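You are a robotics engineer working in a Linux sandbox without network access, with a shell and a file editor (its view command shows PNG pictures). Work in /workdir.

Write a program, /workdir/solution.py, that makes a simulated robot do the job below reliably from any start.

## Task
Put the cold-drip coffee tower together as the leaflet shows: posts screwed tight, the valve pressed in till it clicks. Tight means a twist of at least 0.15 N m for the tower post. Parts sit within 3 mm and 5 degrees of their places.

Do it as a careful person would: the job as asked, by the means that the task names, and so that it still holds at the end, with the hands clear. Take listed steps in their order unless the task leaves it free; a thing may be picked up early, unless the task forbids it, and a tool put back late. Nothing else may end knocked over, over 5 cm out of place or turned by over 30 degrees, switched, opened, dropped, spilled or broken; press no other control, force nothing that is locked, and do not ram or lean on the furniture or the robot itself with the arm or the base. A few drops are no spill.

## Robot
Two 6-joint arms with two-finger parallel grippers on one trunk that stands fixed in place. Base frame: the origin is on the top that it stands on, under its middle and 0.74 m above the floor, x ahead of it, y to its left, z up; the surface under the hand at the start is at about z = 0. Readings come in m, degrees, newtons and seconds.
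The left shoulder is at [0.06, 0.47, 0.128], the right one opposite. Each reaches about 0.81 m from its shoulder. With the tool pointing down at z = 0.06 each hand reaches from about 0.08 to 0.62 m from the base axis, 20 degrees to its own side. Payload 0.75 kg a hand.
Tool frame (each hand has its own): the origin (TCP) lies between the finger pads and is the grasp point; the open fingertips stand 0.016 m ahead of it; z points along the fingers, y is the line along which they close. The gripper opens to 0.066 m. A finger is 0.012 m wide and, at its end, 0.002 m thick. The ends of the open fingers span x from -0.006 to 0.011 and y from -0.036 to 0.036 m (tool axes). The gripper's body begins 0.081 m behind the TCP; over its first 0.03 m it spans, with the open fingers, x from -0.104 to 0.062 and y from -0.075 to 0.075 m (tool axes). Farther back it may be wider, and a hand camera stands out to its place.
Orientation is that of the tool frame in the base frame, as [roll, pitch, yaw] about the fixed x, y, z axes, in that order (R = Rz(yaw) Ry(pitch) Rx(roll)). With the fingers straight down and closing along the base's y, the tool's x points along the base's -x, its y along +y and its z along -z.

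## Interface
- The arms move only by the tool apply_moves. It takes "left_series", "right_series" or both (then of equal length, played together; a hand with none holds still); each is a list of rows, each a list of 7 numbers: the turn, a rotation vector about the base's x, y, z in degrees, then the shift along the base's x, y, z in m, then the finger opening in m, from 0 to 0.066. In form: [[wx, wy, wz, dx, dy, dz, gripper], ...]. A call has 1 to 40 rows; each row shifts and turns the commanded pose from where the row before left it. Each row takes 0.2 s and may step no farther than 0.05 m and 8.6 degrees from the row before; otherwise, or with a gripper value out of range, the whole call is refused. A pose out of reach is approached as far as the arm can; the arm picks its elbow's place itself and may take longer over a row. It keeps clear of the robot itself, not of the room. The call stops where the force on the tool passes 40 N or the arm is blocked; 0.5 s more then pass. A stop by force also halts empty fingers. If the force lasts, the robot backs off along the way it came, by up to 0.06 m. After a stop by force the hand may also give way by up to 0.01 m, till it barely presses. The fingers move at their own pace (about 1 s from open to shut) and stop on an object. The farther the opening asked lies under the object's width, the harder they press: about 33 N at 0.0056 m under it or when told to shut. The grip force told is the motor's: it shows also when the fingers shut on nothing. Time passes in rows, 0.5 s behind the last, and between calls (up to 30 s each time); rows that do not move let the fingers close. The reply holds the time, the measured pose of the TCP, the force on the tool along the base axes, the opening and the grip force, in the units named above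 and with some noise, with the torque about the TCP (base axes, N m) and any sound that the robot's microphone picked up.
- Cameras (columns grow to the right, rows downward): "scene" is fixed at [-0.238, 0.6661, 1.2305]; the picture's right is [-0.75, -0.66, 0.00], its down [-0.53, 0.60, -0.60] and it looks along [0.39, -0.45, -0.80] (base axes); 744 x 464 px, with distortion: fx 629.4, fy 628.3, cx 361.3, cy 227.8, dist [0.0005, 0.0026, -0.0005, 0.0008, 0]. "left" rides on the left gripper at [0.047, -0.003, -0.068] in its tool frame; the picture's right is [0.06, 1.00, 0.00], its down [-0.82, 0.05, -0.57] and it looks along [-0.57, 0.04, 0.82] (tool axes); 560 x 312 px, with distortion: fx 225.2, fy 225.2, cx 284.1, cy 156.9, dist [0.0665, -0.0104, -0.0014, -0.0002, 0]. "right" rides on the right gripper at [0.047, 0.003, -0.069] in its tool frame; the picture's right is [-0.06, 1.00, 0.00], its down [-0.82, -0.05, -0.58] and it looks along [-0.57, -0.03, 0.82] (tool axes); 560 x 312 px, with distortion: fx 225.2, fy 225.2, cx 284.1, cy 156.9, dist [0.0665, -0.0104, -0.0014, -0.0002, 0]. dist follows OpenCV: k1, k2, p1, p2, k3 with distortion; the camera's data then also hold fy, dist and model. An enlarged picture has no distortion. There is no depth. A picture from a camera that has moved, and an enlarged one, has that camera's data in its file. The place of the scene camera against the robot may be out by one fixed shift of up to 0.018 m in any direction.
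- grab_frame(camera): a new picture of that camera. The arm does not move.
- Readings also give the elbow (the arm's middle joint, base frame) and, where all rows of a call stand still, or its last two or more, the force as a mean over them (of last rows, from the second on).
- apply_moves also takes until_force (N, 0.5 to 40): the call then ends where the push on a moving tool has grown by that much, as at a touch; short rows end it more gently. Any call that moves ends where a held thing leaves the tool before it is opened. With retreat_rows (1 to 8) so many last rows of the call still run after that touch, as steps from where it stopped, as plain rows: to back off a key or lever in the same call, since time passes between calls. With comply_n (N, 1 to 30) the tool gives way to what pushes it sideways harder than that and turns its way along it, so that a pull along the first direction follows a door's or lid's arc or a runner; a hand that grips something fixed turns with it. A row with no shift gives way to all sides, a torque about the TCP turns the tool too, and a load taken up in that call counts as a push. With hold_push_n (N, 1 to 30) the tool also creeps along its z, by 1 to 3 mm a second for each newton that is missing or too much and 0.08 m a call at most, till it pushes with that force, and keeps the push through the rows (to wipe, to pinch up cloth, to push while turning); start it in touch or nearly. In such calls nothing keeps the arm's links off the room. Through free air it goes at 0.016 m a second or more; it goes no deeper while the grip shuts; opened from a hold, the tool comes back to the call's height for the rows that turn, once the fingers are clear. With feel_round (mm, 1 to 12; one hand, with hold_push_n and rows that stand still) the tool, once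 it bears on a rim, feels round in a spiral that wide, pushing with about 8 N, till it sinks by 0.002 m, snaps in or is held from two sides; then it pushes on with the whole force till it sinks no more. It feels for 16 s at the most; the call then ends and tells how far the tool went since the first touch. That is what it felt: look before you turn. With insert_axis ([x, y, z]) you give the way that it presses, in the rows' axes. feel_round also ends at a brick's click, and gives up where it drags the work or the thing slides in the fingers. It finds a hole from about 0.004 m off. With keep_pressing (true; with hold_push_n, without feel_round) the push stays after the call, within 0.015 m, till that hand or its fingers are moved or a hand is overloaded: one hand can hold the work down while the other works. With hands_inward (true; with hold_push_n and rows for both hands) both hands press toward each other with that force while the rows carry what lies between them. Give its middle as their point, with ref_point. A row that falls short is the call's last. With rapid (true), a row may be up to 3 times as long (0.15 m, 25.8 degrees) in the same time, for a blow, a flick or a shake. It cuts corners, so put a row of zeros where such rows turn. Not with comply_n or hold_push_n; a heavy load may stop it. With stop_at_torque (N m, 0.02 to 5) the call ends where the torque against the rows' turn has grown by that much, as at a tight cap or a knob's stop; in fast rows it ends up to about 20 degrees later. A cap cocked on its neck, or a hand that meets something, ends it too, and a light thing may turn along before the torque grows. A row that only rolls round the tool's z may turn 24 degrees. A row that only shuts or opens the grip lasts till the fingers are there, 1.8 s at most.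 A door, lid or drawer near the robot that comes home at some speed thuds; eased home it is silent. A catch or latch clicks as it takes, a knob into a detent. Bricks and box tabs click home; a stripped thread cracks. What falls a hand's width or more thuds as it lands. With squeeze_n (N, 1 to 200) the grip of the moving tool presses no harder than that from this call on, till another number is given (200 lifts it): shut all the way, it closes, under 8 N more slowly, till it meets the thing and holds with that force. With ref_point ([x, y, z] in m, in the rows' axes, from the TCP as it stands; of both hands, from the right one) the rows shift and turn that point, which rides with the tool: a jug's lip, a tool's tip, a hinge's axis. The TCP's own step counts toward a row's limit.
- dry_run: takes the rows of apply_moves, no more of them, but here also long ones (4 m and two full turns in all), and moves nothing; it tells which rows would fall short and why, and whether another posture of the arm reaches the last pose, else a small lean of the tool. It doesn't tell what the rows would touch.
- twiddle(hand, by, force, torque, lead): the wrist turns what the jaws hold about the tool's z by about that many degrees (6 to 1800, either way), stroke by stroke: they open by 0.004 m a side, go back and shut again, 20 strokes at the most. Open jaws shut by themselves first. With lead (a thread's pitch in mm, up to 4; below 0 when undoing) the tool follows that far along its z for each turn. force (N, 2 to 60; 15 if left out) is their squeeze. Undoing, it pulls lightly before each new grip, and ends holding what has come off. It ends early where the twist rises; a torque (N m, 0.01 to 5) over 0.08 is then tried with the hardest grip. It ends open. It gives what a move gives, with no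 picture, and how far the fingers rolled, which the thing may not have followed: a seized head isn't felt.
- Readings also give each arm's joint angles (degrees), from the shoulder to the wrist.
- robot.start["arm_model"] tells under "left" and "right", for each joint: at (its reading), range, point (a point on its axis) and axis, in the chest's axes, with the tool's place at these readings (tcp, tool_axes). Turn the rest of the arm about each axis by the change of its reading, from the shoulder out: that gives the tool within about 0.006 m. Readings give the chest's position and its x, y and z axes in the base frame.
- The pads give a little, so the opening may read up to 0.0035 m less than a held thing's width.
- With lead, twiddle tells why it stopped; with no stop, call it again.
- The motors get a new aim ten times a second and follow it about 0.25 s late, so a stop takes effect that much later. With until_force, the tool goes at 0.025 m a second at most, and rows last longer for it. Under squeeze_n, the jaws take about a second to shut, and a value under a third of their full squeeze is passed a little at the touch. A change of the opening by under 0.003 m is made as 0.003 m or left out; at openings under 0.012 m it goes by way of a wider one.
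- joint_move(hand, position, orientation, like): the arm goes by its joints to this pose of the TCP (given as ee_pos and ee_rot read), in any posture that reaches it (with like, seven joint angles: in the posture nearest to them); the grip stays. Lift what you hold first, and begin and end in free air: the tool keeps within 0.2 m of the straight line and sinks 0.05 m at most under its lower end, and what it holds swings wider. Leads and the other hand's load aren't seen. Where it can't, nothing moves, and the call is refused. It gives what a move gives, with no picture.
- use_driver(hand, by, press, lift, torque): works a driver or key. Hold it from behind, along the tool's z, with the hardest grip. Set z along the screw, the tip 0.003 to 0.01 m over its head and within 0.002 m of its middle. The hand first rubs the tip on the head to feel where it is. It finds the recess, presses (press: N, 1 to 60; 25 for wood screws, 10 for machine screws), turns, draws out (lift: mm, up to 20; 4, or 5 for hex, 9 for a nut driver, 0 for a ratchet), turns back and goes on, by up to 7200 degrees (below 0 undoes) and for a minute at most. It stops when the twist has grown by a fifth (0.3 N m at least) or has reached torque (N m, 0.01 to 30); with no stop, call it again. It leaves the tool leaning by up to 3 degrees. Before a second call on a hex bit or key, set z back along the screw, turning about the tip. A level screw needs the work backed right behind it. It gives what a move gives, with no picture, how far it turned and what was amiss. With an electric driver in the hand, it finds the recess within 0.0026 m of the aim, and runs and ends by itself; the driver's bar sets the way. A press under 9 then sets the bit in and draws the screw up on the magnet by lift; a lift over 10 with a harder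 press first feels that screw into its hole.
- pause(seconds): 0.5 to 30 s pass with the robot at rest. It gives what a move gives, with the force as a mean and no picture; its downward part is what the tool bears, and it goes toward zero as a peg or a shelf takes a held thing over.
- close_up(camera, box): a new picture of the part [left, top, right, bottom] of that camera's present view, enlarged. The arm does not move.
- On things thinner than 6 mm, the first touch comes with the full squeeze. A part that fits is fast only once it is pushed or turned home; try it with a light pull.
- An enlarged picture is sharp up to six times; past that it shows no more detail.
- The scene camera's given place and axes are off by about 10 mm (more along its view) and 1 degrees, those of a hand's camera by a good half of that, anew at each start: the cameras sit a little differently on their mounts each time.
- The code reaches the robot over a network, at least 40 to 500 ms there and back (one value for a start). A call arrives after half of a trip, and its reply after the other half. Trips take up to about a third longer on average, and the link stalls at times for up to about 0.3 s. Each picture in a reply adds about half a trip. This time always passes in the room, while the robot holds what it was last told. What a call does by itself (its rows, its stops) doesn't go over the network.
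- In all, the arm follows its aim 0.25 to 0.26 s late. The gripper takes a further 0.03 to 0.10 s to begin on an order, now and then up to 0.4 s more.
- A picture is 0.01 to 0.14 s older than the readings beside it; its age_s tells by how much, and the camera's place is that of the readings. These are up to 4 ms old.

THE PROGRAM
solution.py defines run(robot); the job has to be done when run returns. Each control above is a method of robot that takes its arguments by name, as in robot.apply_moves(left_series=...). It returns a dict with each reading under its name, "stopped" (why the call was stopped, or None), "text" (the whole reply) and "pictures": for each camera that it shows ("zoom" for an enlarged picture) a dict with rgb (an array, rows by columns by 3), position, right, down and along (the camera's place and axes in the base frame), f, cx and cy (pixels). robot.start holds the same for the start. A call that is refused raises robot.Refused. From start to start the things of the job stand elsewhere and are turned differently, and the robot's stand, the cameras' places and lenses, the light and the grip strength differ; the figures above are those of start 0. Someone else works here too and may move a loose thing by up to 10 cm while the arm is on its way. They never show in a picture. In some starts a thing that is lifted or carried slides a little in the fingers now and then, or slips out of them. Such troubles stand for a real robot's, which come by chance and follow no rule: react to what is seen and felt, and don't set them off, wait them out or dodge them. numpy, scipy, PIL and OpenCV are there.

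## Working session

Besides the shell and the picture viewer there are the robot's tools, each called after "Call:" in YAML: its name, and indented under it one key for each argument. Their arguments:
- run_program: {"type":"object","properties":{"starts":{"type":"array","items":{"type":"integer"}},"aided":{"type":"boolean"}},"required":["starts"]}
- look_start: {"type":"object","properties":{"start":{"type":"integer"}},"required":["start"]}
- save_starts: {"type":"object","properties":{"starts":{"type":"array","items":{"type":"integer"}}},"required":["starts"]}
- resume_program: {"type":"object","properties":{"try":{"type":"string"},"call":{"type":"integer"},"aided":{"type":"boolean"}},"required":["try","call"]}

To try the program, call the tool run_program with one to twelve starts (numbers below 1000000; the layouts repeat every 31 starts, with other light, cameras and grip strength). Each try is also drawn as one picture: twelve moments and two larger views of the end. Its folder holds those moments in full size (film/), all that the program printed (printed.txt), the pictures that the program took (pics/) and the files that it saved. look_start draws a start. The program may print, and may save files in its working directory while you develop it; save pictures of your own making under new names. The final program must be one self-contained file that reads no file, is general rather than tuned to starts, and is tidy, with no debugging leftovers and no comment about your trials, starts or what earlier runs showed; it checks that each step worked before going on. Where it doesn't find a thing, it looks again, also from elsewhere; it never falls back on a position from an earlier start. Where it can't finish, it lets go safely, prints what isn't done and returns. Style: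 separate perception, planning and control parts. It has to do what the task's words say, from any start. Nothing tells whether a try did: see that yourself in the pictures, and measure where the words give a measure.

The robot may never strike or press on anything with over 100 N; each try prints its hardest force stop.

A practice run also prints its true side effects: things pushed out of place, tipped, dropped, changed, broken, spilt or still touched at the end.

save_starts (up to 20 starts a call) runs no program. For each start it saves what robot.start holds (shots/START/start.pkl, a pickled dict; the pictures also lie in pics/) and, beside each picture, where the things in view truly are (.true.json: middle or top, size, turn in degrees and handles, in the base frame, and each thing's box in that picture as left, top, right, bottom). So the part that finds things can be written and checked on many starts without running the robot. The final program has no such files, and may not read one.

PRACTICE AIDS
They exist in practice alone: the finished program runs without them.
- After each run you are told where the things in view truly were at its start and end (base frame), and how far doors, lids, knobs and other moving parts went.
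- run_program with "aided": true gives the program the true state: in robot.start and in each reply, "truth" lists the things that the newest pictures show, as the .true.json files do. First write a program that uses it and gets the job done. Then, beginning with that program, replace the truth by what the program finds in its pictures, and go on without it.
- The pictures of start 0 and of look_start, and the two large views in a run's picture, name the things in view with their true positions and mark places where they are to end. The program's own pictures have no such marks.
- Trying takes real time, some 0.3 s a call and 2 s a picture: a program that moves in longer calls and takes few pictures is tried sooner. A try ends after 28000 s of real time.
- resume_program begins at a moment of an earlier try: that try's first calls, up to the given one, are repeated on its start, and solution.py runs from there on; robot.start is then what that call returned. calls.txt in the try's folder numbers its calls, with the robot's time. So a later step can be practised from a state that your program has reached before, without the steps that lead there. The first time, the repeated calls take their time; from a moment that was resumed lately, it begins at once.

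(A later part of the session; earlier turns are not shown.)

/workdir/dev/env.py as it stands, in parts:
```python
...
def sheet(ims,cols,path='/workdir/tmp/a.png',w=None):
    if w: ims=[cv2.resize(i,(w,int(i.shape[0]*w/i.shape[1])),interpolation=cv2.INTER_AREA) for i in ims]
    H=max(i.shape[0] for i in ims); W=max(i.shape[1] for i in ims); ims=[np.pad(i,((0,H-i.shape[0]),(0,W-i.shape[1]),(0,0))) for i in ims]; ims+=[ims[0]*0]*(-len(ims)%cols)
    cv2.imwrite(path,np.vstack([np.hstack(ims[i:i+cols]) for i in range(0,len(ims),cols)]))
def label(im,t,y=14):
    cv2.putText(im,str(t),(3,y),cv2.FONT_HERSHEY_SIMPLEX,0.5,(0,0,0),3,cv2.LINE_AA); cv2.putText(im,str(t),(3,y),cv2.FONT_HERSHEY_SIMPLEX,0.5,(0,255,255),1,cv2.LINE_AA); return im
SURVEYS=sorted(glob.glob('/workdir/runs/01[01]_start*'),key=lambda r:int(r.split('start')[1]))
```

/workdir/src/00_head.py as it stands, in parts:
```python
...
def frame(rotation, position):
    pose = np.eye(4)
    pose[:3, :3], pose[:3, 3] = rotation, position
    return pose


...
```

```bash
cd /workdir && cat dev/env.py dev/s1.py
```

```text
import sys,pickle,glob,time,os
for _f in sorted(glob.glob('/workdir/src/*.py')): exec(compile(open(_f).read(),_f,'exec'))
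np.set_printoptions(precision=2,suppress=True,linewidth=170)
NAMES={'coffee tower base':BASE,'coffee carafe':CARAFE,'carafe funnel':FUNNEL,'dark tower shelf':DARK_SHELF,'pale tower shelf':PALE_SHELF,'grounds cup':CUP,'filter stone':STONE,'sprinkler dish':DISH,'water flask':FLASK,'flask lid':LID,'tower post':POST,'drip valve':VALVE}
def truth_pose(t):
    s=NAMES[t['name']]; return shift(*t['centre'])@turn(Z,t['yaw']*DEG)@shift(*-s.centre)
def cam_pose(c):
    U,_,V=np.linalg.svd(np.stack([c['right'],c['down'],c['along']],1)); return frame(U@V,c['position'])
def overlay(view,items,k=2,blockers=(),gap=4):
    im=cv2.resize(view.rgb[:,:,::-1],None,fx=k,fy=k,interpolation=cv2.INTER_CUBIC) if k!=1 else view.rgb[:,:,::-1].copy()
    for it in items:
        s,T=it[:2]; col=it[2] if len(it)>2 else (255,0,255)
        e,_=visible_edges(view,s,T,[b for b in blockers if b[1] is not T],gap/k)
        for u in view.project(carry(T,e.points)): cv2.circle(im,tuple(int(round(a*8)) for a in (u+.5)*k-.5),7,col,-1,cv2.LINE_AA,3)
    return im
def sheet(ims,cols,path='/workdir/tmp/a.png',w=None):
    if w: ims=[cv2.resize(i,(w,int(i.shape[0]*w/i.shape[1])),interpolation=cv2.INTER_AREA) for i in ims]
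    H=max(i.shape[0] for i in ims); W=max(i.shape[1] for i in ims); ims=[np.pad(i,((0,H-i.shape[0]),(0,W-i.shape[1]),(0,0))) for i in ims]; ims+=[ims[0]*0]*(-len(ims)%cols)
    cv2.imwrite(path,np.vstack([np.hstack(ims[i:i+cols]) for i in range(0,len(ims),cols)]))
def label(im,t,y=14):
    cv2.putText(im,str(t),(3,y),cv2.FONT_HERSHEY_SIMPLEX,0.5,(0,0,0),3,cv2.LINE_AA); cv2.putText(im,str(t),(3,y),cv2.FONT_HERSHEY_SIMPLEX,0.5,(0,255,255),1,cv2.LINE_AA); return im
SURVEYS=sorted(glob.glob('/workdir/runs/01[01]_start*'),key=lambda r:int(r.split('start')[1]))
import pickle
EYE = shift(0.047, 0, -0.068) @ turn(Y, -21 * DEG)
def viewpoint(target,a,e,d,roll):
    return shift(*target)@turn(Z,a)@turn(Y,np.pi/2+e)@turn(Z,roll)@shift(z=-d)@inverse(EYE)
def run(robot):
    link=Link(robot); arms={h:Arm(link,h) for h in HANDS}; log=[]; T={t['name']:t for t in robot.start['truth']}
    def shot(cam,box,tag):
        r=link.call('close_up',camera=cam,box=[int(b) for b in box]); log.append(dict(tag=tag,camera=cam,pic=r['pictures']['zoom'],reading={k:v for k,v in link.reading.items() if k!='pictures'},truth=r.get('truth'),box=box))
    inw={'left':-1,'right':1}
    def go(h,*path):
        a=arms[h]; a.follow(list(path),0.25)
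    fold=np.array([0,-52,150,0,45,0])*DEG
    c=robot.start['pictures']['scene']; eye=np.array(c['position']); park={}
    P=np.array(list(itertools.product(np.linspace(.1,.55,8),np.linspace(-.5,.4,12),[0,.1])))
    for h in HANDS:
        a=arms[h]; a.take_over(); best=None
        for w in range(0,121,15):
          for f in (fold,np.array([0,-20,135,0,35,0])*DEG):
            q=f.copy(); q[0]=-inw[h]*w*DEG; L=link_poses(h,q); J=np.array([L[k][:3,3] for k in (1,2,3,6)]); S=np.vstack([np.linspace(u,v,6) for u,v in zip(J,J[1:])])
            d=unit(P-eye); o=S-eye; m=(np.sum(o*o,1)[None]-(d@o.T)**2<0.055**2).any(1); cost=np.sum(m*(1+3*(abs(P[:,1])<.15)))+w*0.02
            if best is None or cost<best[0]: best=(cost,q)
        park[h]=best[1]; q=np.array([0,-35,110,0,70,0])*DEG; q[0]=a.q[0]; go(h,q,park[h])
    C=np.array(list(itertools.product([-.03,.72],[-.58,.55],[0,.15])))-eye; z=C@c['along']; u=np.stack([C@c['right']/z,C@c['down']/z],1)*c['f']+[c['cx'],c['cy']]
    lo=np.clip(u.min(0),0,[744,464]); hi=np.clip(u.max(0),0,[744,464]); k=c['f']/length(eye-[.3,-.1,0])/950
    n=np.ceil((hi-lo)/(np.array([744,464])*k)-0.25).astype(int); print('tiles',n,lo,hi)
    s=((hi-lo)/n/[744,464]).max()*np.array([744,464])+4; s=np.minimum(s,[744,464])
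    for x in np.linspace(min(lo[0],744-s[0]),max(hi[0]-s[0],0),n[0]):
        for y in np.linspace(min(lo[1],464-s[1]),max(hi[1]-s[1],0),n[1]): shot('scene',[x,y,x+s[0],y+s[1]],'tile')
    B=np.array(T['coffee tower base']['centre'])*[1,1,0]+[0,0,.06]
    for h in HANDS:
        for w in (5,45,80):
            a=inw[h]*w*DEG; t=SHOULDERS[h]*[1,1,0]+0.34*np.array([np.cos(a),np.sin(a),0])
            go(h,joints_for(h,viewpoint(t,a,66*DEG,0.42,0))); shot(h,[0,0,560,312],'over')
        v=B-SHOULDERS[h]; az=np.arctan2(v[1],v[0])
        for da,e,d,roll in ((0,45,.40,0),(inw[h]*25,52,.33,50),(-inw[h]*18,52,.32,-55),(0,66,.27,0)):
            for k in range(12):
                V=viewpoint(B,az+da*DEG*(1-k/12),(e-2.5*k)*DEG,d+0.012*k,roll*DEG); q=joints_for(h,V)
                if np.all(q>JOINT_RANGE[:,0]+15*DEG) and np.all(q<JOINT_RANGE[:,1]-5*DEG) and V[2,3]>0.19 and V[0,3]<0.4: go(h,q); shot(h,[0,0,560,312],'base'); break
            else: print('no view',da,e)
        q=np.array([0,-35,110,0,70,0])*DEG; q[0]=arms[h].q[0]; go(h,q,park[h])
    pickle.dump(dict(log=log,start=robot.start),open('log.pkl','wb'))
```

View /workdir/start0/pics/000_scene.png

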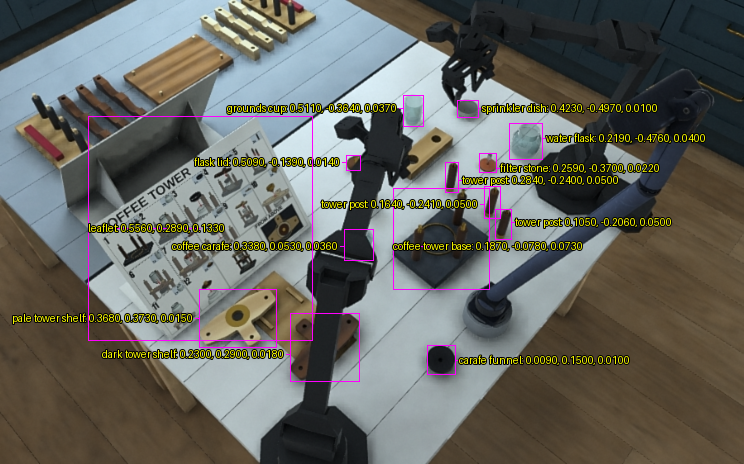

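```bash
cd /workdir && cat > /tmp/t0.py <<'E'
exec(open('/workdir/dev/env.py').read())
for r in SURVEYS:
    d=pickle.load(open(r+'/log.pkl','rb'))
    print(r,[(l['tag'],l['camera'][0],l['pic']['rgb'].shape[:2],round(l['pic']['f'])) for l in d['log']][:12:2], len(d['log']))
d=pickle.load(open(SURVEYS[0]+'/log.pkl','rb'))
for t in d['start']['truth']: print({k:v for k,v in t.items()})
print({k:(v if k!='rgb' else v.shape) for k,v in d['log'][8]['pic'].items()})
print(d['start'].keys())
print({k:(v if k!='rgb' else v.shape) for k,v in d['start']['pictures']['left'].items()})
E
python3 /tmp/t0.py; ls runs runs/011_start0
```

```text
/workdir/runs/011_start0 [('tile', 's', (462, 744), 1544), ('tile', 's', (462, 744), 1534), ('tile', 's', (462, 744), 1543), ('over', 'l', (312, 560), 231), ('over', 'l', (312, 560), 231), ('base', 'l', (312, 560), 231)] 20
/workdir/runs/011_start2 [('tile', 's', (462, 744), 1330), ('tile', 's', (462, 744), 1331), ('over', 'l', (312, 560), 231), ('over', 'l', (312, 560), 231), ('base', 'l', (312, 560), 231), ('base', 'l', (312, 560), 231)] 18
/workdir/runs/010_start4 [('tile', 's', (462, 744), 1194), ('tile', 's', (462, 744), 1195), ('over', 'l', (312, 560), 231), ('over', 'l', (312, 560), 231), ('base', 'l', (312, 560), 231), ('base', 'l', (312, 560), 231)] 18
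/workdir/runs/011_start5 [('tile', 's', (462, 744), 1410), ('tile', 's', (462, 744), 1411), ('over', 'l', (312, 560), 231), ('over', 'l', (312, 560), 231), ('base', 'l', (312, 560), 231), ('base', 'l', (312, 560), 231)] 18
/workdir/runs/011_start6 [('tile', 's', (462, 744), 1103), ('tile', 's', (462, 744), 1104), ('over', 'l', (312, 560), 231), ('over', 'l', (312, 560), 231), ('base', 'l', (312, 560), 231), ('base', 'l', (312, 560), 231)] 18
/workdir/runs/011_start8 [('tile', 's', (462, 744), 1170), ('tile', 's', (462, 744), 1160), ('tile', 's', (462, 744), 1168), ('over', 'l', (312, 560), 231), ('over', 'l', (312, 560), 231), ('base', 'l', (312, 560), 231)] 20
/workdir/runs/011_start10 [('tile', 's', (462, 744), 1049), ('tile', 's', (462, 744), 1050), ('over', 'l', (312, 560), 231), ('over', 'l', (312, 560), 231), ('base', 'l', (312, 560), 231), ('base', 'l', (312, 560), 231)] 18
/workdir/runs/011_start11 [('tile', 's', (462, 744), 1324), ('tile', 's', (462, 744), 1325), ('over', 'l', (312, 560), 231), ('over', 'l', (312, 560), 231), ('base', 'l', (312, 560), 231), ('base', 'l', (312, 560), 231)] 18
/workdir/runs/011_start16 [('tile', 's', (462, 744), 1152), ('tile', 's', (462, 744), 1151), ('tile', 's', (462, 744), 1152), ('over', 'l', (312, 560), 231), ('over', 'l', (312, 560), 231), ('base', 'l', (312, 560), 231)] 20
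{'name': 'coffee tower base', 'centre': [0.187, -0.078, 0.073], 'size': [0.19, 0.133, 0.146], 'yaw': 87.0, 'tilt': 0, 'foot_top_z': [0.0, 0.146]}
{'name': 'coffee carafe', 'centre': [0.338, 0.053, 0.036], 'size': [0.082, 0.082, 0.072], 'yaw': 118.0, 'tilt': 0, 'foot_top_z': [0.0, 0.072]}
{'name': 'carafe funnel', 'centre': [0.009, 0.15, 0.01], 'size': [0.058, 0.058, 0.02], 'yaw': -9.0, 'tilt': 0, 'foot_top_z': [0.0, 0.02]}
{'name': 'dark tower shelf', 'centre': [0.23, 0.29, 0.018], 'size': [0.176, 0.106, 0.012], 'yaw': -90.0, 'tilt': 0, 'foot_top_z': [0.012, 0.024]}
{'name': 'pale tower shelf', 'centre': [0.368, 0.373, 0.015], 'size': [0.176, 0.106, 0.012], 'yaw': 77.0, 'tilt': 6, 'foot_top_z': [0.0, 0.029]}
{'name': 'grounds cup', 'centre': [0.511, -0.364, 0.037], 'size': [0.054, 0.054, 0.074], 'yaw': -118.0, 'tilt': 0, 'foot_top_z': [0.0, 0.074]}
{'name': 'filter stone', 'centre': [0.259, -0.37, 0.022], 'size': [0.046, 0.046, 0.043], 'yaw': -27.0, 'tilt': 0, 'foot_top_z': [0.0, 0.043]}
{'name': 'sprinkler dish', 'centre': [0.423, -0.497, 0.01], 'size': [0.058, 0.058, 0.02], 'yaw': -168.0, 'tilt': 0, 'foot_top_z': [0.0, 0.02]}
{'name': 'water flask', 'centre': [0.219, -0.476, 0.04], 'size': [0.076, 0.076, 0.08], 'yaw': -95.0, 'tilt': 0, 'foot_top_z': [0.0, 0.08]}
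{'name': 'flask lid', 'centre': [0.509, -0.139, 0.014], 'size': [0.056, 0.056, 0.027], 'yaw': 76.0, 'tilt': 0, 'foot_top_z': [0.0, 0.027]}
{'name': 'tower post', 'centre': [0.105, -0.206, 0.05], 'size': [0.022, 0.022, 0.1], 'yaw': -84.0, 'tilt': 0, 'foot_top_z': [0.0, 0.1]}
{'name': 'tower post', 'centre': [0.284, -0.24, 0.05], 'size': [0.022, 0.022, 0.1], 'yaw': -70.0, 'tilt': 0, 'foot_top_z': [0.0, 0.1]}
{'name': 'tower post', 'centre': [0.164, -0.241, 0.05], 'size': [0.022, 0.022, 0.1], 'yaw': -111.0, 'tilt': 0, 'foot_top_z': [0.0, 0.1]}
{'name': 'drip valve', 'centre': [0.403, -0.062, 0.02], 'size': [0.048, 0.048, 0.04], 'yaw': 23.0, 'tilt': 0, 'foot_top_z': [0.0, 0.04]}
{'name': 'leaflet', 'centre': [0.556, 0.289, 0.133], 'size': [0.42, 0.193, 0.265], 'yaw': -91.0, 'tilt': 0, 'foot_top_z': [0.0, 0.265]}
{'position': array([0.09, 0.3 , 0.38]), 'right': array([ 0.97,  0.23, -0.  ]), 'down': array([ 0.19, -0.77,  0.61]), 'along': array([ 0.14, -0.6 , -0.79]), 'f': 231.4, 'cx': 282.4, 'cy': 156.3, 'age_s': 0.027, 'rgb': (312, 560, 3)}
dict_keys(['stopped', 'text', 'clock', 'left_ee_pos', 'left_ee_rot', 'left_force', 'left_ft_torque', 'left_gripper_width', 'left_grasp_force', 'left_joint angles', 'left_elbow', 'right_ee_pos', 'right_ee_rot', 'right_force', 'right_ft_torque', 'right_gripper_width', 'right_grasp_force', 'right_joint angles', 'right_elbow', 'chest position', 'chest axes', 'truth', 'pictures', 'arm_model'])
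{'position': array([0.24, 0.02, 0.3 ]), 'right': array([-0.06,  1.  ,  0.01]), 'down': array([0.82, 0.04, 0.57]), 'along': array([ 0.57,  0.04, -0.82]), 'f': 225.2, 'cx': 284.1, 'cy': 156.9, 'fy': 225.2, 'dist': array([ 0.07, -0.01, -0.  , -0.  ,  0.  ]), 'model': 'radial', 'age_s': 0.05, 'rgb': (312, 560, 3)}
runs:
002_start0
003_start4
004_start0
005_start0
006_start14
006_start18
007_start14
007_start18
008_start0
008_start14
009_start14
010_start4
011_start0
011_start10
011_start11
011_start16
011_start2
011_start5
011_start6
011_start8

runs/011_start0:
calls.txt
film
film.png
log.pkl
pics
printed.txt
solution.py
```

```bash
cd /workdir && cat > /tmp/t0.py <<'E'
exec(open('/workdir/dev/env.py').read())
d=pickle.load(open('/workdir/runs/011_start2/log.pkl','rb'))
ims=[l['pic']['rgb'][:,:,::-1].copy() for l in d['log']]
sheet([label(i,k) for k,i in enumerate(ims[4:])][:12],3,'/workdir/tmp/a.png')
sheet(ims[:4],2,'/workdir/tmp/b.png')
E
python3 /tmp/t0.py
```

```text
(no output)
```

View /workdir/tmp/a.png

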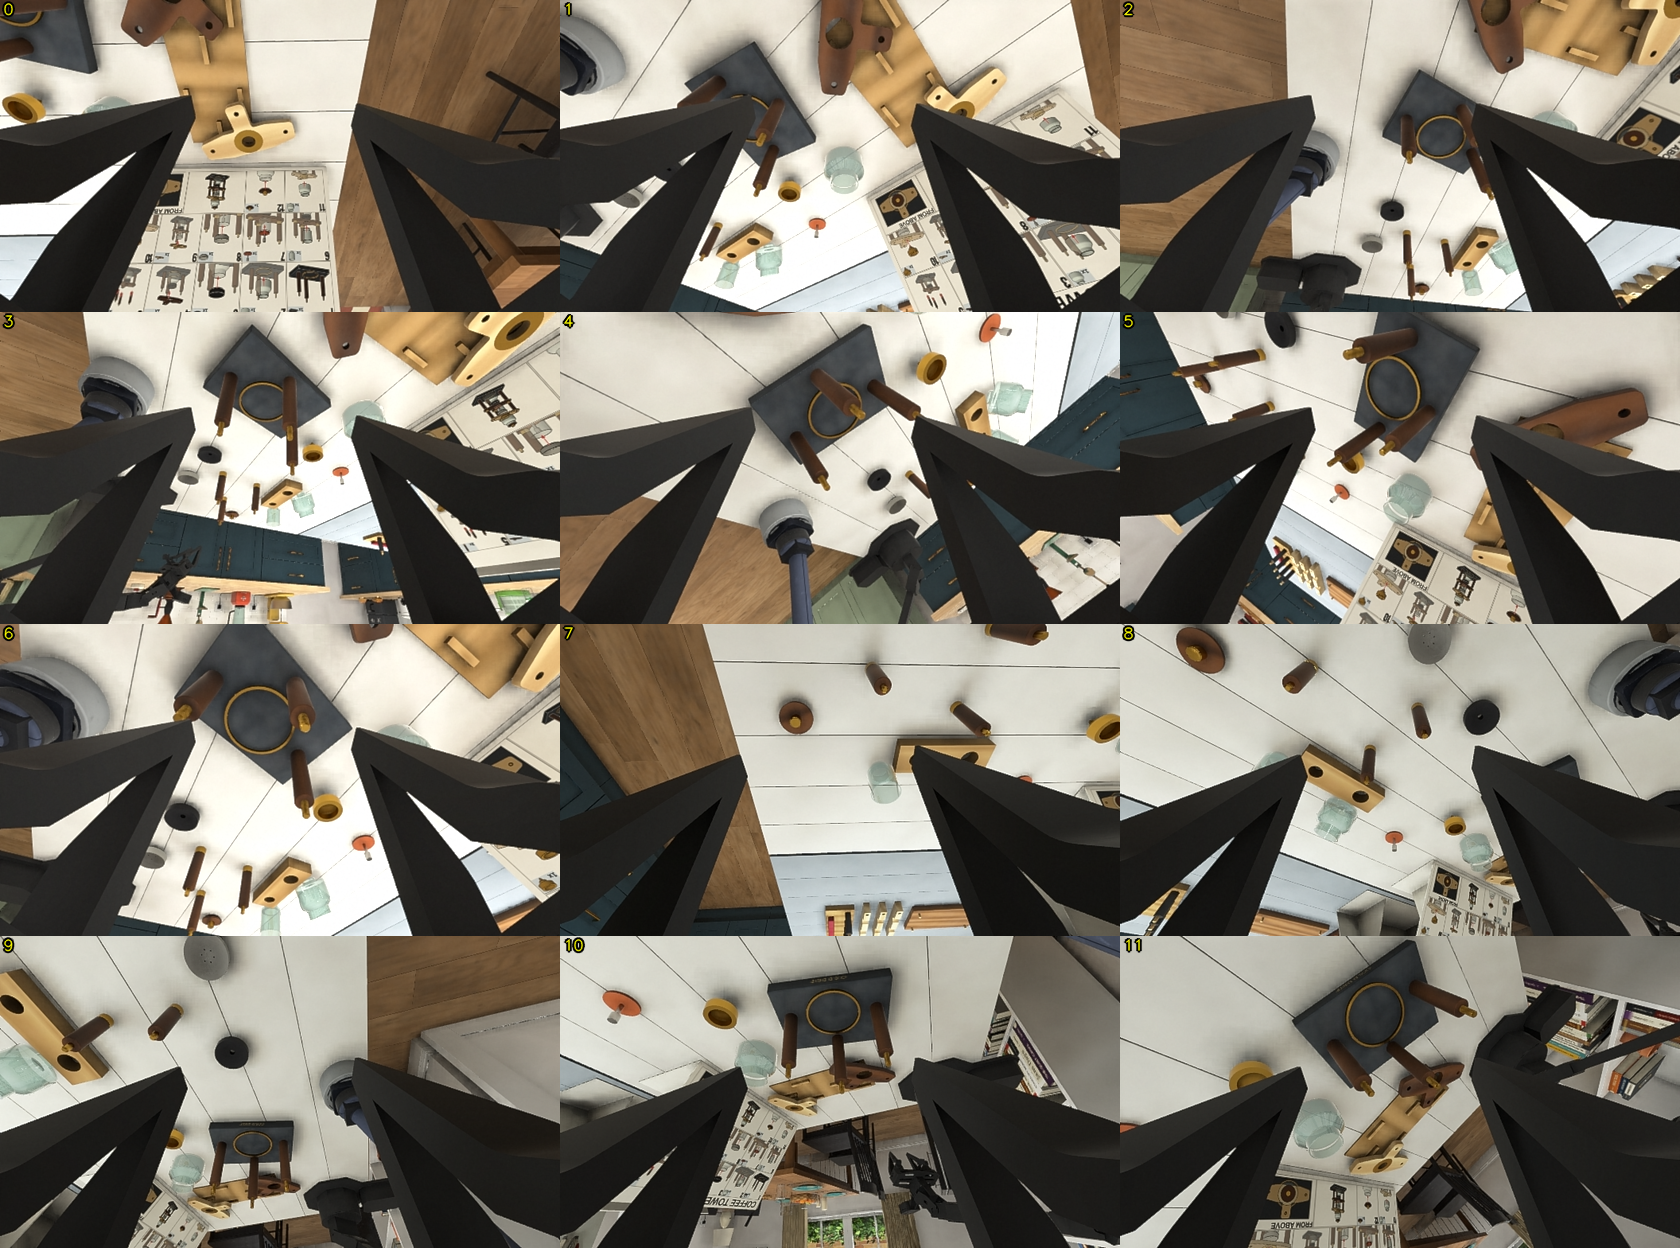

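View /workdir/tmp/b.png

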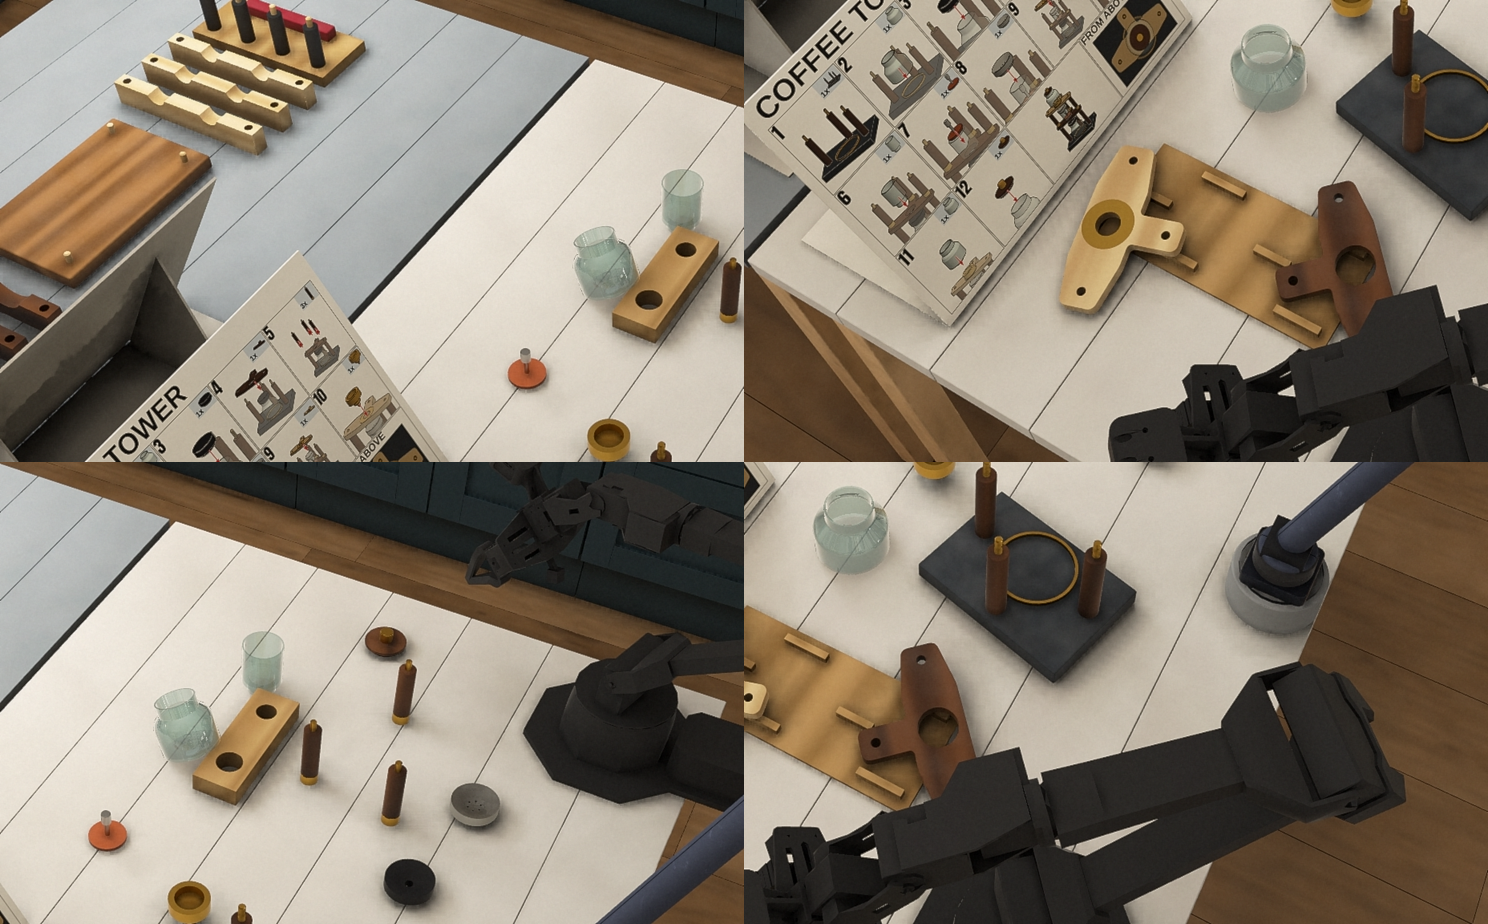

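```bash
cd /workdir && cat dev/e5.py; ls runs/009_start14 runs/009_start14/pics | head -60; ls runs/006_start14 runs/006_start14/pics | head -70 | tr '\n' ' '; grep -n "def zooms" -A16 dev/geo0.py
```

```text
OFF={'left':np.array([0.92,0.47,0,-0.63,-1.79,-0.56,1.23]),'right':np.array([-0.75,-0.12,0,-0.16,0.93,0.5,1.51])}
def true_pose(b,h):
    return fk(h,ik(h,*pose(b.r,h),-5)+OFF[h])
def servo(b,h,p,R,n=8,tol=0.001):
    for i in range(n):
        pt,Rt=true_pose(b,h); e=np.array(p)-pt
        if np.linalg.norm(e)<tol and i>0: break
        b.go(h,b.cmd[h][0]+e,Rot.from_rotvec(Rot.from_matrix(R@Rt.T).as_rotvec()*(0.6 if np.linalg.norm(e)<0.02 else 1)).as_matrix()@b.cmd[h][1],step=0.015)
    return np.round((np.array(p)-true_pose(b,h)[0])*1000,1),i
def run(robot):
    b=Bot(robot); T={t['name']:t for t in robot.start['truth']}
    for h in SIDE:
        p,R=fk(h,[10,-25,0,100,0,100,0]); b.cmd[h]=(p,R)
        b.rec('jm',robot.joint_move(hand=h,position=p.tolist(),orientation=Rot.from_matrix(R).as_euler('xyz',degrees=True).tolist()))
    show=np.array([0.36,-0.13,0.25]); Rs=down(48,20)
    p,R=look('left',show+[0,0,-0.02],-2,0.24,-75,off=12); print(ik('left',p,R)); goq(b,'left',ik('left',p,R),2)
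    def shot(tag,h='left',c=show+[0,0,-0.02],s=45):
        u=proj(dict(position=b.cmd['left'][0]+b.cmd['left'][1]@[0.047,-0.003,-0.068],right=b.cmd['left'][1]@[.06,1,0],down=b.cmd['left'][1]@[-.82,.05,-.57],along=b.cmd['left'][1]@[-.57,.04,.82],f=225,cx=284,cy=157),c)[0]
        b.zoom('left',[u[0]-1.8*s,u[1]-s,u[0]+1.8*s,u[1]+s],tag)
    for yaw in (15,105,-75,60):
        goq(b,'right',ik('right',[0.36,-0.2,0.17],down(yaw)),2); b.zoom('left',[60,0,500,245],'gripper'); b.zoom('scene',[0,0,744,464],'gripper')
        if yaw==-75:
            b.go('right',grip=0.02,still=4); b.zoom('left',[60,0,500,245],'gripper'); b.go('right',grip=0.066,still=4)
    for name,z,tilt,az,s in (('carafe funnel',0.021,10,None,32),('water flask',0.081,15,None,62),('grounds cup',0.072,10,None,62),('sprinkler dish',0.021,10,None,32),('flask lid',0.029,0,None,32),('filter stone',0.045,0,None,40),('drip valve',0.04,25,None,40),('tower post',0.075,0,None,70)):
        c=np.array(T[name]['centre']); v=c-shoulder('right'); az=np.degrees(np.arctan2(v[1],v[0])); R=down(az,tilt); g=np.array([c[0],c[1],z])-0.009*R[:,2]*(tilt>0)+[0,0,-0.008*(tilt>0)]; h='right'
        if name=='tower post': g[2]=0.075
        b.go(h,[*b.cmd[h][0][:2],0.22]); goq(b,h,ik(h,[*g[:2],0.2],R))
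        print(name,servo(b,h,g+[0,0,0.03],R),servo(b,h,g+[0,0,0.015],R),servo(b,h,g,R))
        b.zoom(h,[0,0,560,312],'open '+name)
        b.go(h,grip=0.0,still=1,squeeze_n=200); b.show(h,'grip'); b.go(h,b.cmd[h][0]+[0,0,0.17],step=0.02); b.zoom(h,[0,0,560,312],'held '+name)
        goq(b,h,ik(h,show,down(48,tilt)),2); pt=true_pose(b,h)[0]; shot(name,c=pt+[0,0,c[2]-g[2]+0.004],s=s); print([t for t in b.log[-1][1]['truth'] if t['name']==name][-1:],pt)
        goq(b,h,ik(h,[*g[:2],0.2],R)); servo(b,h,g+[0,0,0.02],R); print(servo(b,h,g+[0,0,-0.0005],R,3))
        b.go(h,grip=0.066,still=1); b.go(h,b.cmd[h][0]+[0,0,0.1],step=0.02)
    b.save()
runs/009_start14:
calls.txt
film
film.png
log.pkl
pics
printed.txt
solution.py

runs/009_start14/pics:
000_left.json
000_left.png
000_right.json
000_right.png
000_scene.json
000_scene.png
006_zoom.json
006_zoom.png
007_zoom.json
007_zoom.png
010_zoom.json
010_zoom.png
011_zoom.json
011_zoom.png
014_zoom.json
014_zoom.png
015_zoom.json
015_zoom.png
017_zoom.json
017_zoom.png
022_zoom.json
022_zoom.png
023_zoom.json
023_zoom.png
031_zoom.json
031_zoom.png
035_zoom.json
035_zoom.png
037_zoom.json
037_zoom.png
082_zoom.json
082_zoom.png
086_zoom.json
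086_zoom.png
088_zoom.json
088_zoom.png
122_zoom.json
122_zoom.png
126_zoom.json
126_zoom.png
128_zoom.json
128_zoom.png
159_zoom.json
159_zoom.png
162_zoom.json
162_zoom.png
165_zoom.json
165_zoom.png
200_zoom.json
200_zoom.png
runs/006_start14: calls.txt film film.png log.pkl pics printed.txt solution.py  runs/006_start14/pics: 000_left.json 000_left.png 000_right.json 000_right.png 000_scene.json 000_scene.png 005_zoom.json 005_zoom.png 007_zoom.json 007_zoom.png 010_zoom.json 010_zoom.png 012_zoom.json 012_zoom.png 016_zoom.json 016_zoom.png 019_zoom.json 019_zoom.png 022_zoom.json 022_zoom.png 023_zoom.json 023_zoom.png 024_zoom.json 024_zoom.png 025_zoom.json 025_zoom.png 026_zoom.json 026_zoom.png 029_zoom.json 029_zoom.png 033_zoom.json 033_zoom.png 035_zoom.json 035_zoom.png 038_zoom.json 038_zoom.png 042_zoom.json 042_zoom.png 046_zoom.json 046_zoom.png 049_zoom.json 049_zoom.png 052_zoom.json 052_zoom.png 054_zoom.json 054_zoom.png 055_zoom.json 055_zoom.png 056_zoom.json 056_zoom.png 057_zoom.json 057_zoom.png 058_zoom.json 058_zoom.png 061_zoom.json 061_zoom.png 063_zoom.json 063_zoom.png 065_zoom.json 065_zoom.png 133:def zooms(run):
134-    L=pickle.load(open(f'/workdir/runs/{run}/log.pkl','rb')); out=[]; last=None
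135-    for tag,r,cmd in L:
136-        if 'clock' in r: last=r
137-        if 'zoom' in r['pictures']:
138-            v=View(r['pictures']['zoom']); v.tag=tag; v.r=last; v.truth=r.get('truth'); v.cmd=cmd; out.append(v)
139-    return out
```

```bash
cd /workdir && cat > /tmp/t0.py <<'E'
exec(open('/workdir/dev/env.py').read())
def zooms(run):
    L=pickle.load(open(f'/workdir/runs/{run}/log.pkl','rb')); out=[]; last=None
    for tag,r,cmd in L:
        if 'clock' in r: last=r
        if 'zoom' in r['pictures']: out.append(dict(tag=tag,pic=r['pictures']['zoom'],reading=last,truth=r.get('truth')))
    return out
z=zooms('009_start14'); print([(i,a['tag']) for i,a in enumerate(z)])
g=lambda a: (255*(a['pic']['rgb'][:,:,::-1]/255.)**0.55).astype(np.uint8)
sheet([label(g(z[i]),i) for i in (0,2,4,6,7,9)],3)
z=zooms('006_start14'); print([(i,a['tag']) for i,a in enumerate(z)])
E
python3 /tmp/t0.py; cat >> dev/env.py <<'E'
def zooms(run):
    L=pickle.load(open(f'/workdir/runs/{run}/log.pkl','rb')); out=[]; last=None
    for tag,r,cmd in L:
        if 'clock' in r: last=r
        if 'zoom' in r['pictures']: out.append(dict(tag=tag,pic=r['pictures']['zoom'],reading=last,truth=r.get('truth')))
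    return out
def bright(rgb,g=0.55): return (255*(rgb/255.)**g).astype(np.uint8)
def tool_of(reading,hand): return frame(Rotation.from_euler('xyz',reading[hand+'_ee_rot'],degrees=True).as_matrix(),reading[hand+'_ee_pos'])
E
```

```text
[(0, 'gripper'), (1, 'gripper'), (2, 'gripper'), (3, 'gripper'), (4, 'gripper'), (5, 'gripper'), (6, 'gripper'), (7, 'gripper'), (8, 'gripper'), (9, 'open carafe funnel'), (10, 'held carafe funnel'), (11, 'carafe funnel'), (12, 'open water flask'), (13, 'held water flask'), (14, 'water flask'), (15, 'open grounds cup'), (16, 'held grounds cup'), (17, 'grounds cup'), (18, 'open sprinkler dish'), (19, 'held sprinkler dish'), (20, 'sprinkler dish'), (21, 'open flask lid'), (22, 'held flask lid'), (23, 'flask lid'), (24, 'open filter stone'), (25, 'held filter stone'), (26, 'filter stone'), (27, 'open drip valve'), (28, 'held drip valve'), (29, 'drip valve'), (30, 'open tower post'), (31, 'held tower post'), (32, 'tower post')]
[(0, 'finger'), (1, 'finger'), (2, 'finger'), (3, 'finger'), (4, 'cal'), (5, 'cal'), (6, 'cal'), (7, 'tile'), (8, 'tile'), (9, 'tile'), (10, 'tile'), (11, 'cal'), (12, 'cal'), (13, 'cal'), (14, 'cal'), (15, 'cal'), (16, 'cal'), (17, 'cal'), (18, 'cal'), (19, 'cal'), (20, 'tile'), (21, 'tile'), (22, 'tile'), (23, 'tile'), (24, 'cal'), (25, 'cal'), (26, 'cal'), (27, 'cal'), (28, 'cal'), (29, 'cal'), (30, 'cal'), (31, 'cal'), (32, 'cal'), (33, 'cal'), (34, 'cal'), (35, 'cal'), (36, 'cal'), (37, 'cal'), (38, 'cal'), (39, 'cal'), (40, 'cal'), (41, 'cal'), (42, 'cal'), (43, 'cal'), (44, 'cal'), (45, 'cal'), (46, 'cal'), (47, 'cal'), (48, 'cal'), (49, 'cal'), (50, 'cal'), (51, 'cal'), (52, 'cal'), (53, 'finger'), (54, 'finger'), (55, 'finger'), (56, 'finger'), (57, 'cal'), (58, 'cal'), (59, 'cal'), (60, 'tile'), (61, 'tile'),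 (62, 'tile'), (63, 'tile'), (64, 'cal'), (65, 'cal'), (66, 'cal'), (67, 'cal'), (68, 'cal'), (69, 'cal'), (70, 'cal'), (71, 'cal'), (72, 'cal'), (73, 'tile'), (74, 'tile'), (75, 'tile'), (76, 'tile'), (77, 'cal'), (78, 'cal'), (79, 'cal'), (80, 'cal'), (81, 'cal'), (82, 'cal'), (83, 'cal'), (84, 'cal'), (85, 'cal'), (86, 'cal'), (87, 'cal'), (88, 'cal'), (89, 'cal'), (90, 'cal'), (91, 'cal'), (92, 'cal'), (93, 'cal'), (94, 'cal'), (95, 'cal'), (96, 'cal'), (97, 'cal'), (98, 'cal'), (99, 'cal'), (100, 'cal'), (101, 'cal'), (102, 'cal'), (103, 'cal'), (104, 'cal'), (105, 'cal'), (106, 'zoom'), (107, 'zoom')]
```

View /workdir/tmp/a.png

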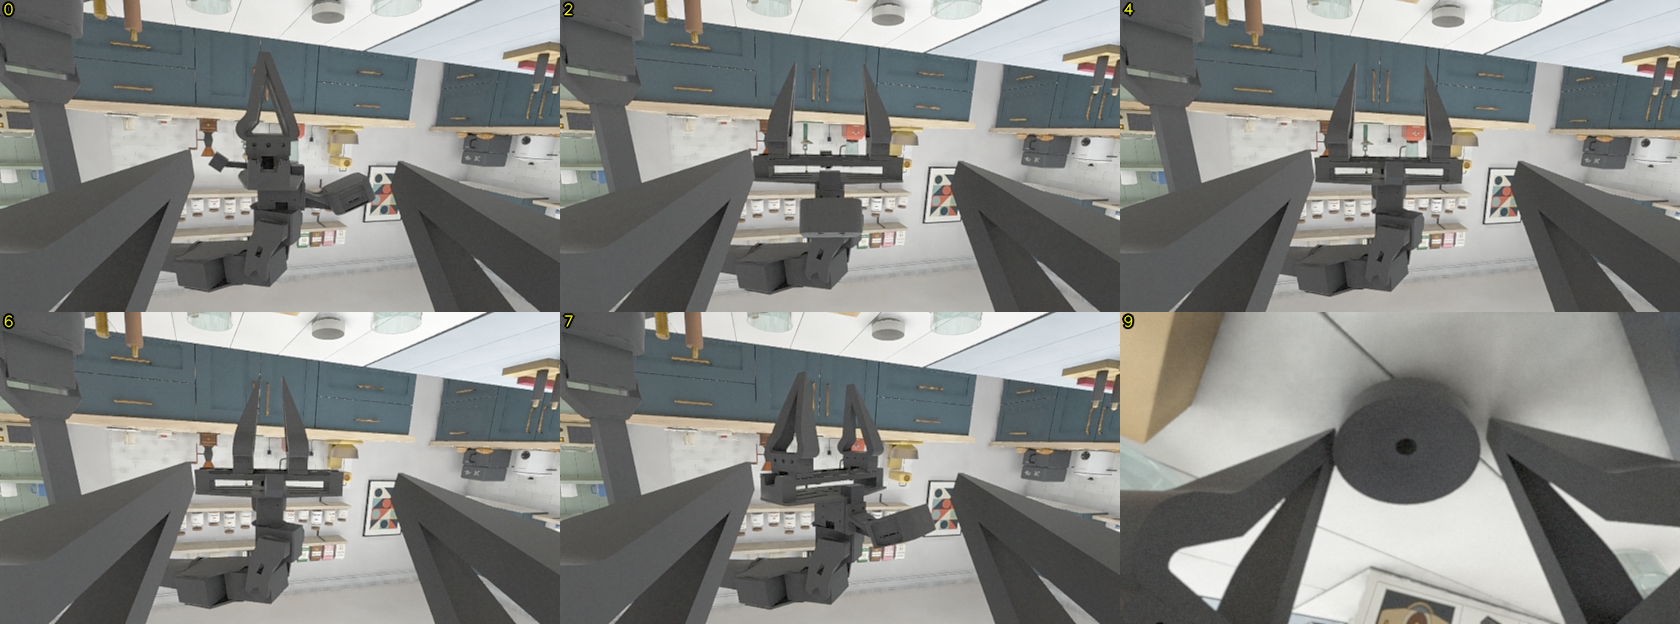

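```bash
cd /workdir && cat > /tmp/t0.py <<'E'
exec(open('/workdir/dev/env.py').read())
z=zooms('006_start14')
ims=[]
for i in (0,1,2,3,53,54,55,56):
    a=z[i]; p=a['pic']; print(i,p['f'],p['cx'],p['cy'],a['reading']['left_gripper_width'],a['reading']['right_gripper_width'])
    ims.append(label(bright(p['rgb'][:,:,::-1]),i))
sheet(ims,3)
E
python3 /tmp/t0.py
```

```text
0 346.7 285.5 151.0 0.0659 0.0659
1 431.5 287.1 149.8 0.0401 0.0659
2 534.8 289.0 148.4 0.0199 0.0659
3 704.5 292.2 146.0 0.0 0.0659
53 346.7 285.5 151.0 0.0659 0.0659
54 431.5 287.1 149.8 0.0659 0.0401
55 534.8 289.0 148.4 0.0659 0.0199
56 704.5 292.2 146.0 0.0659 0.0
```

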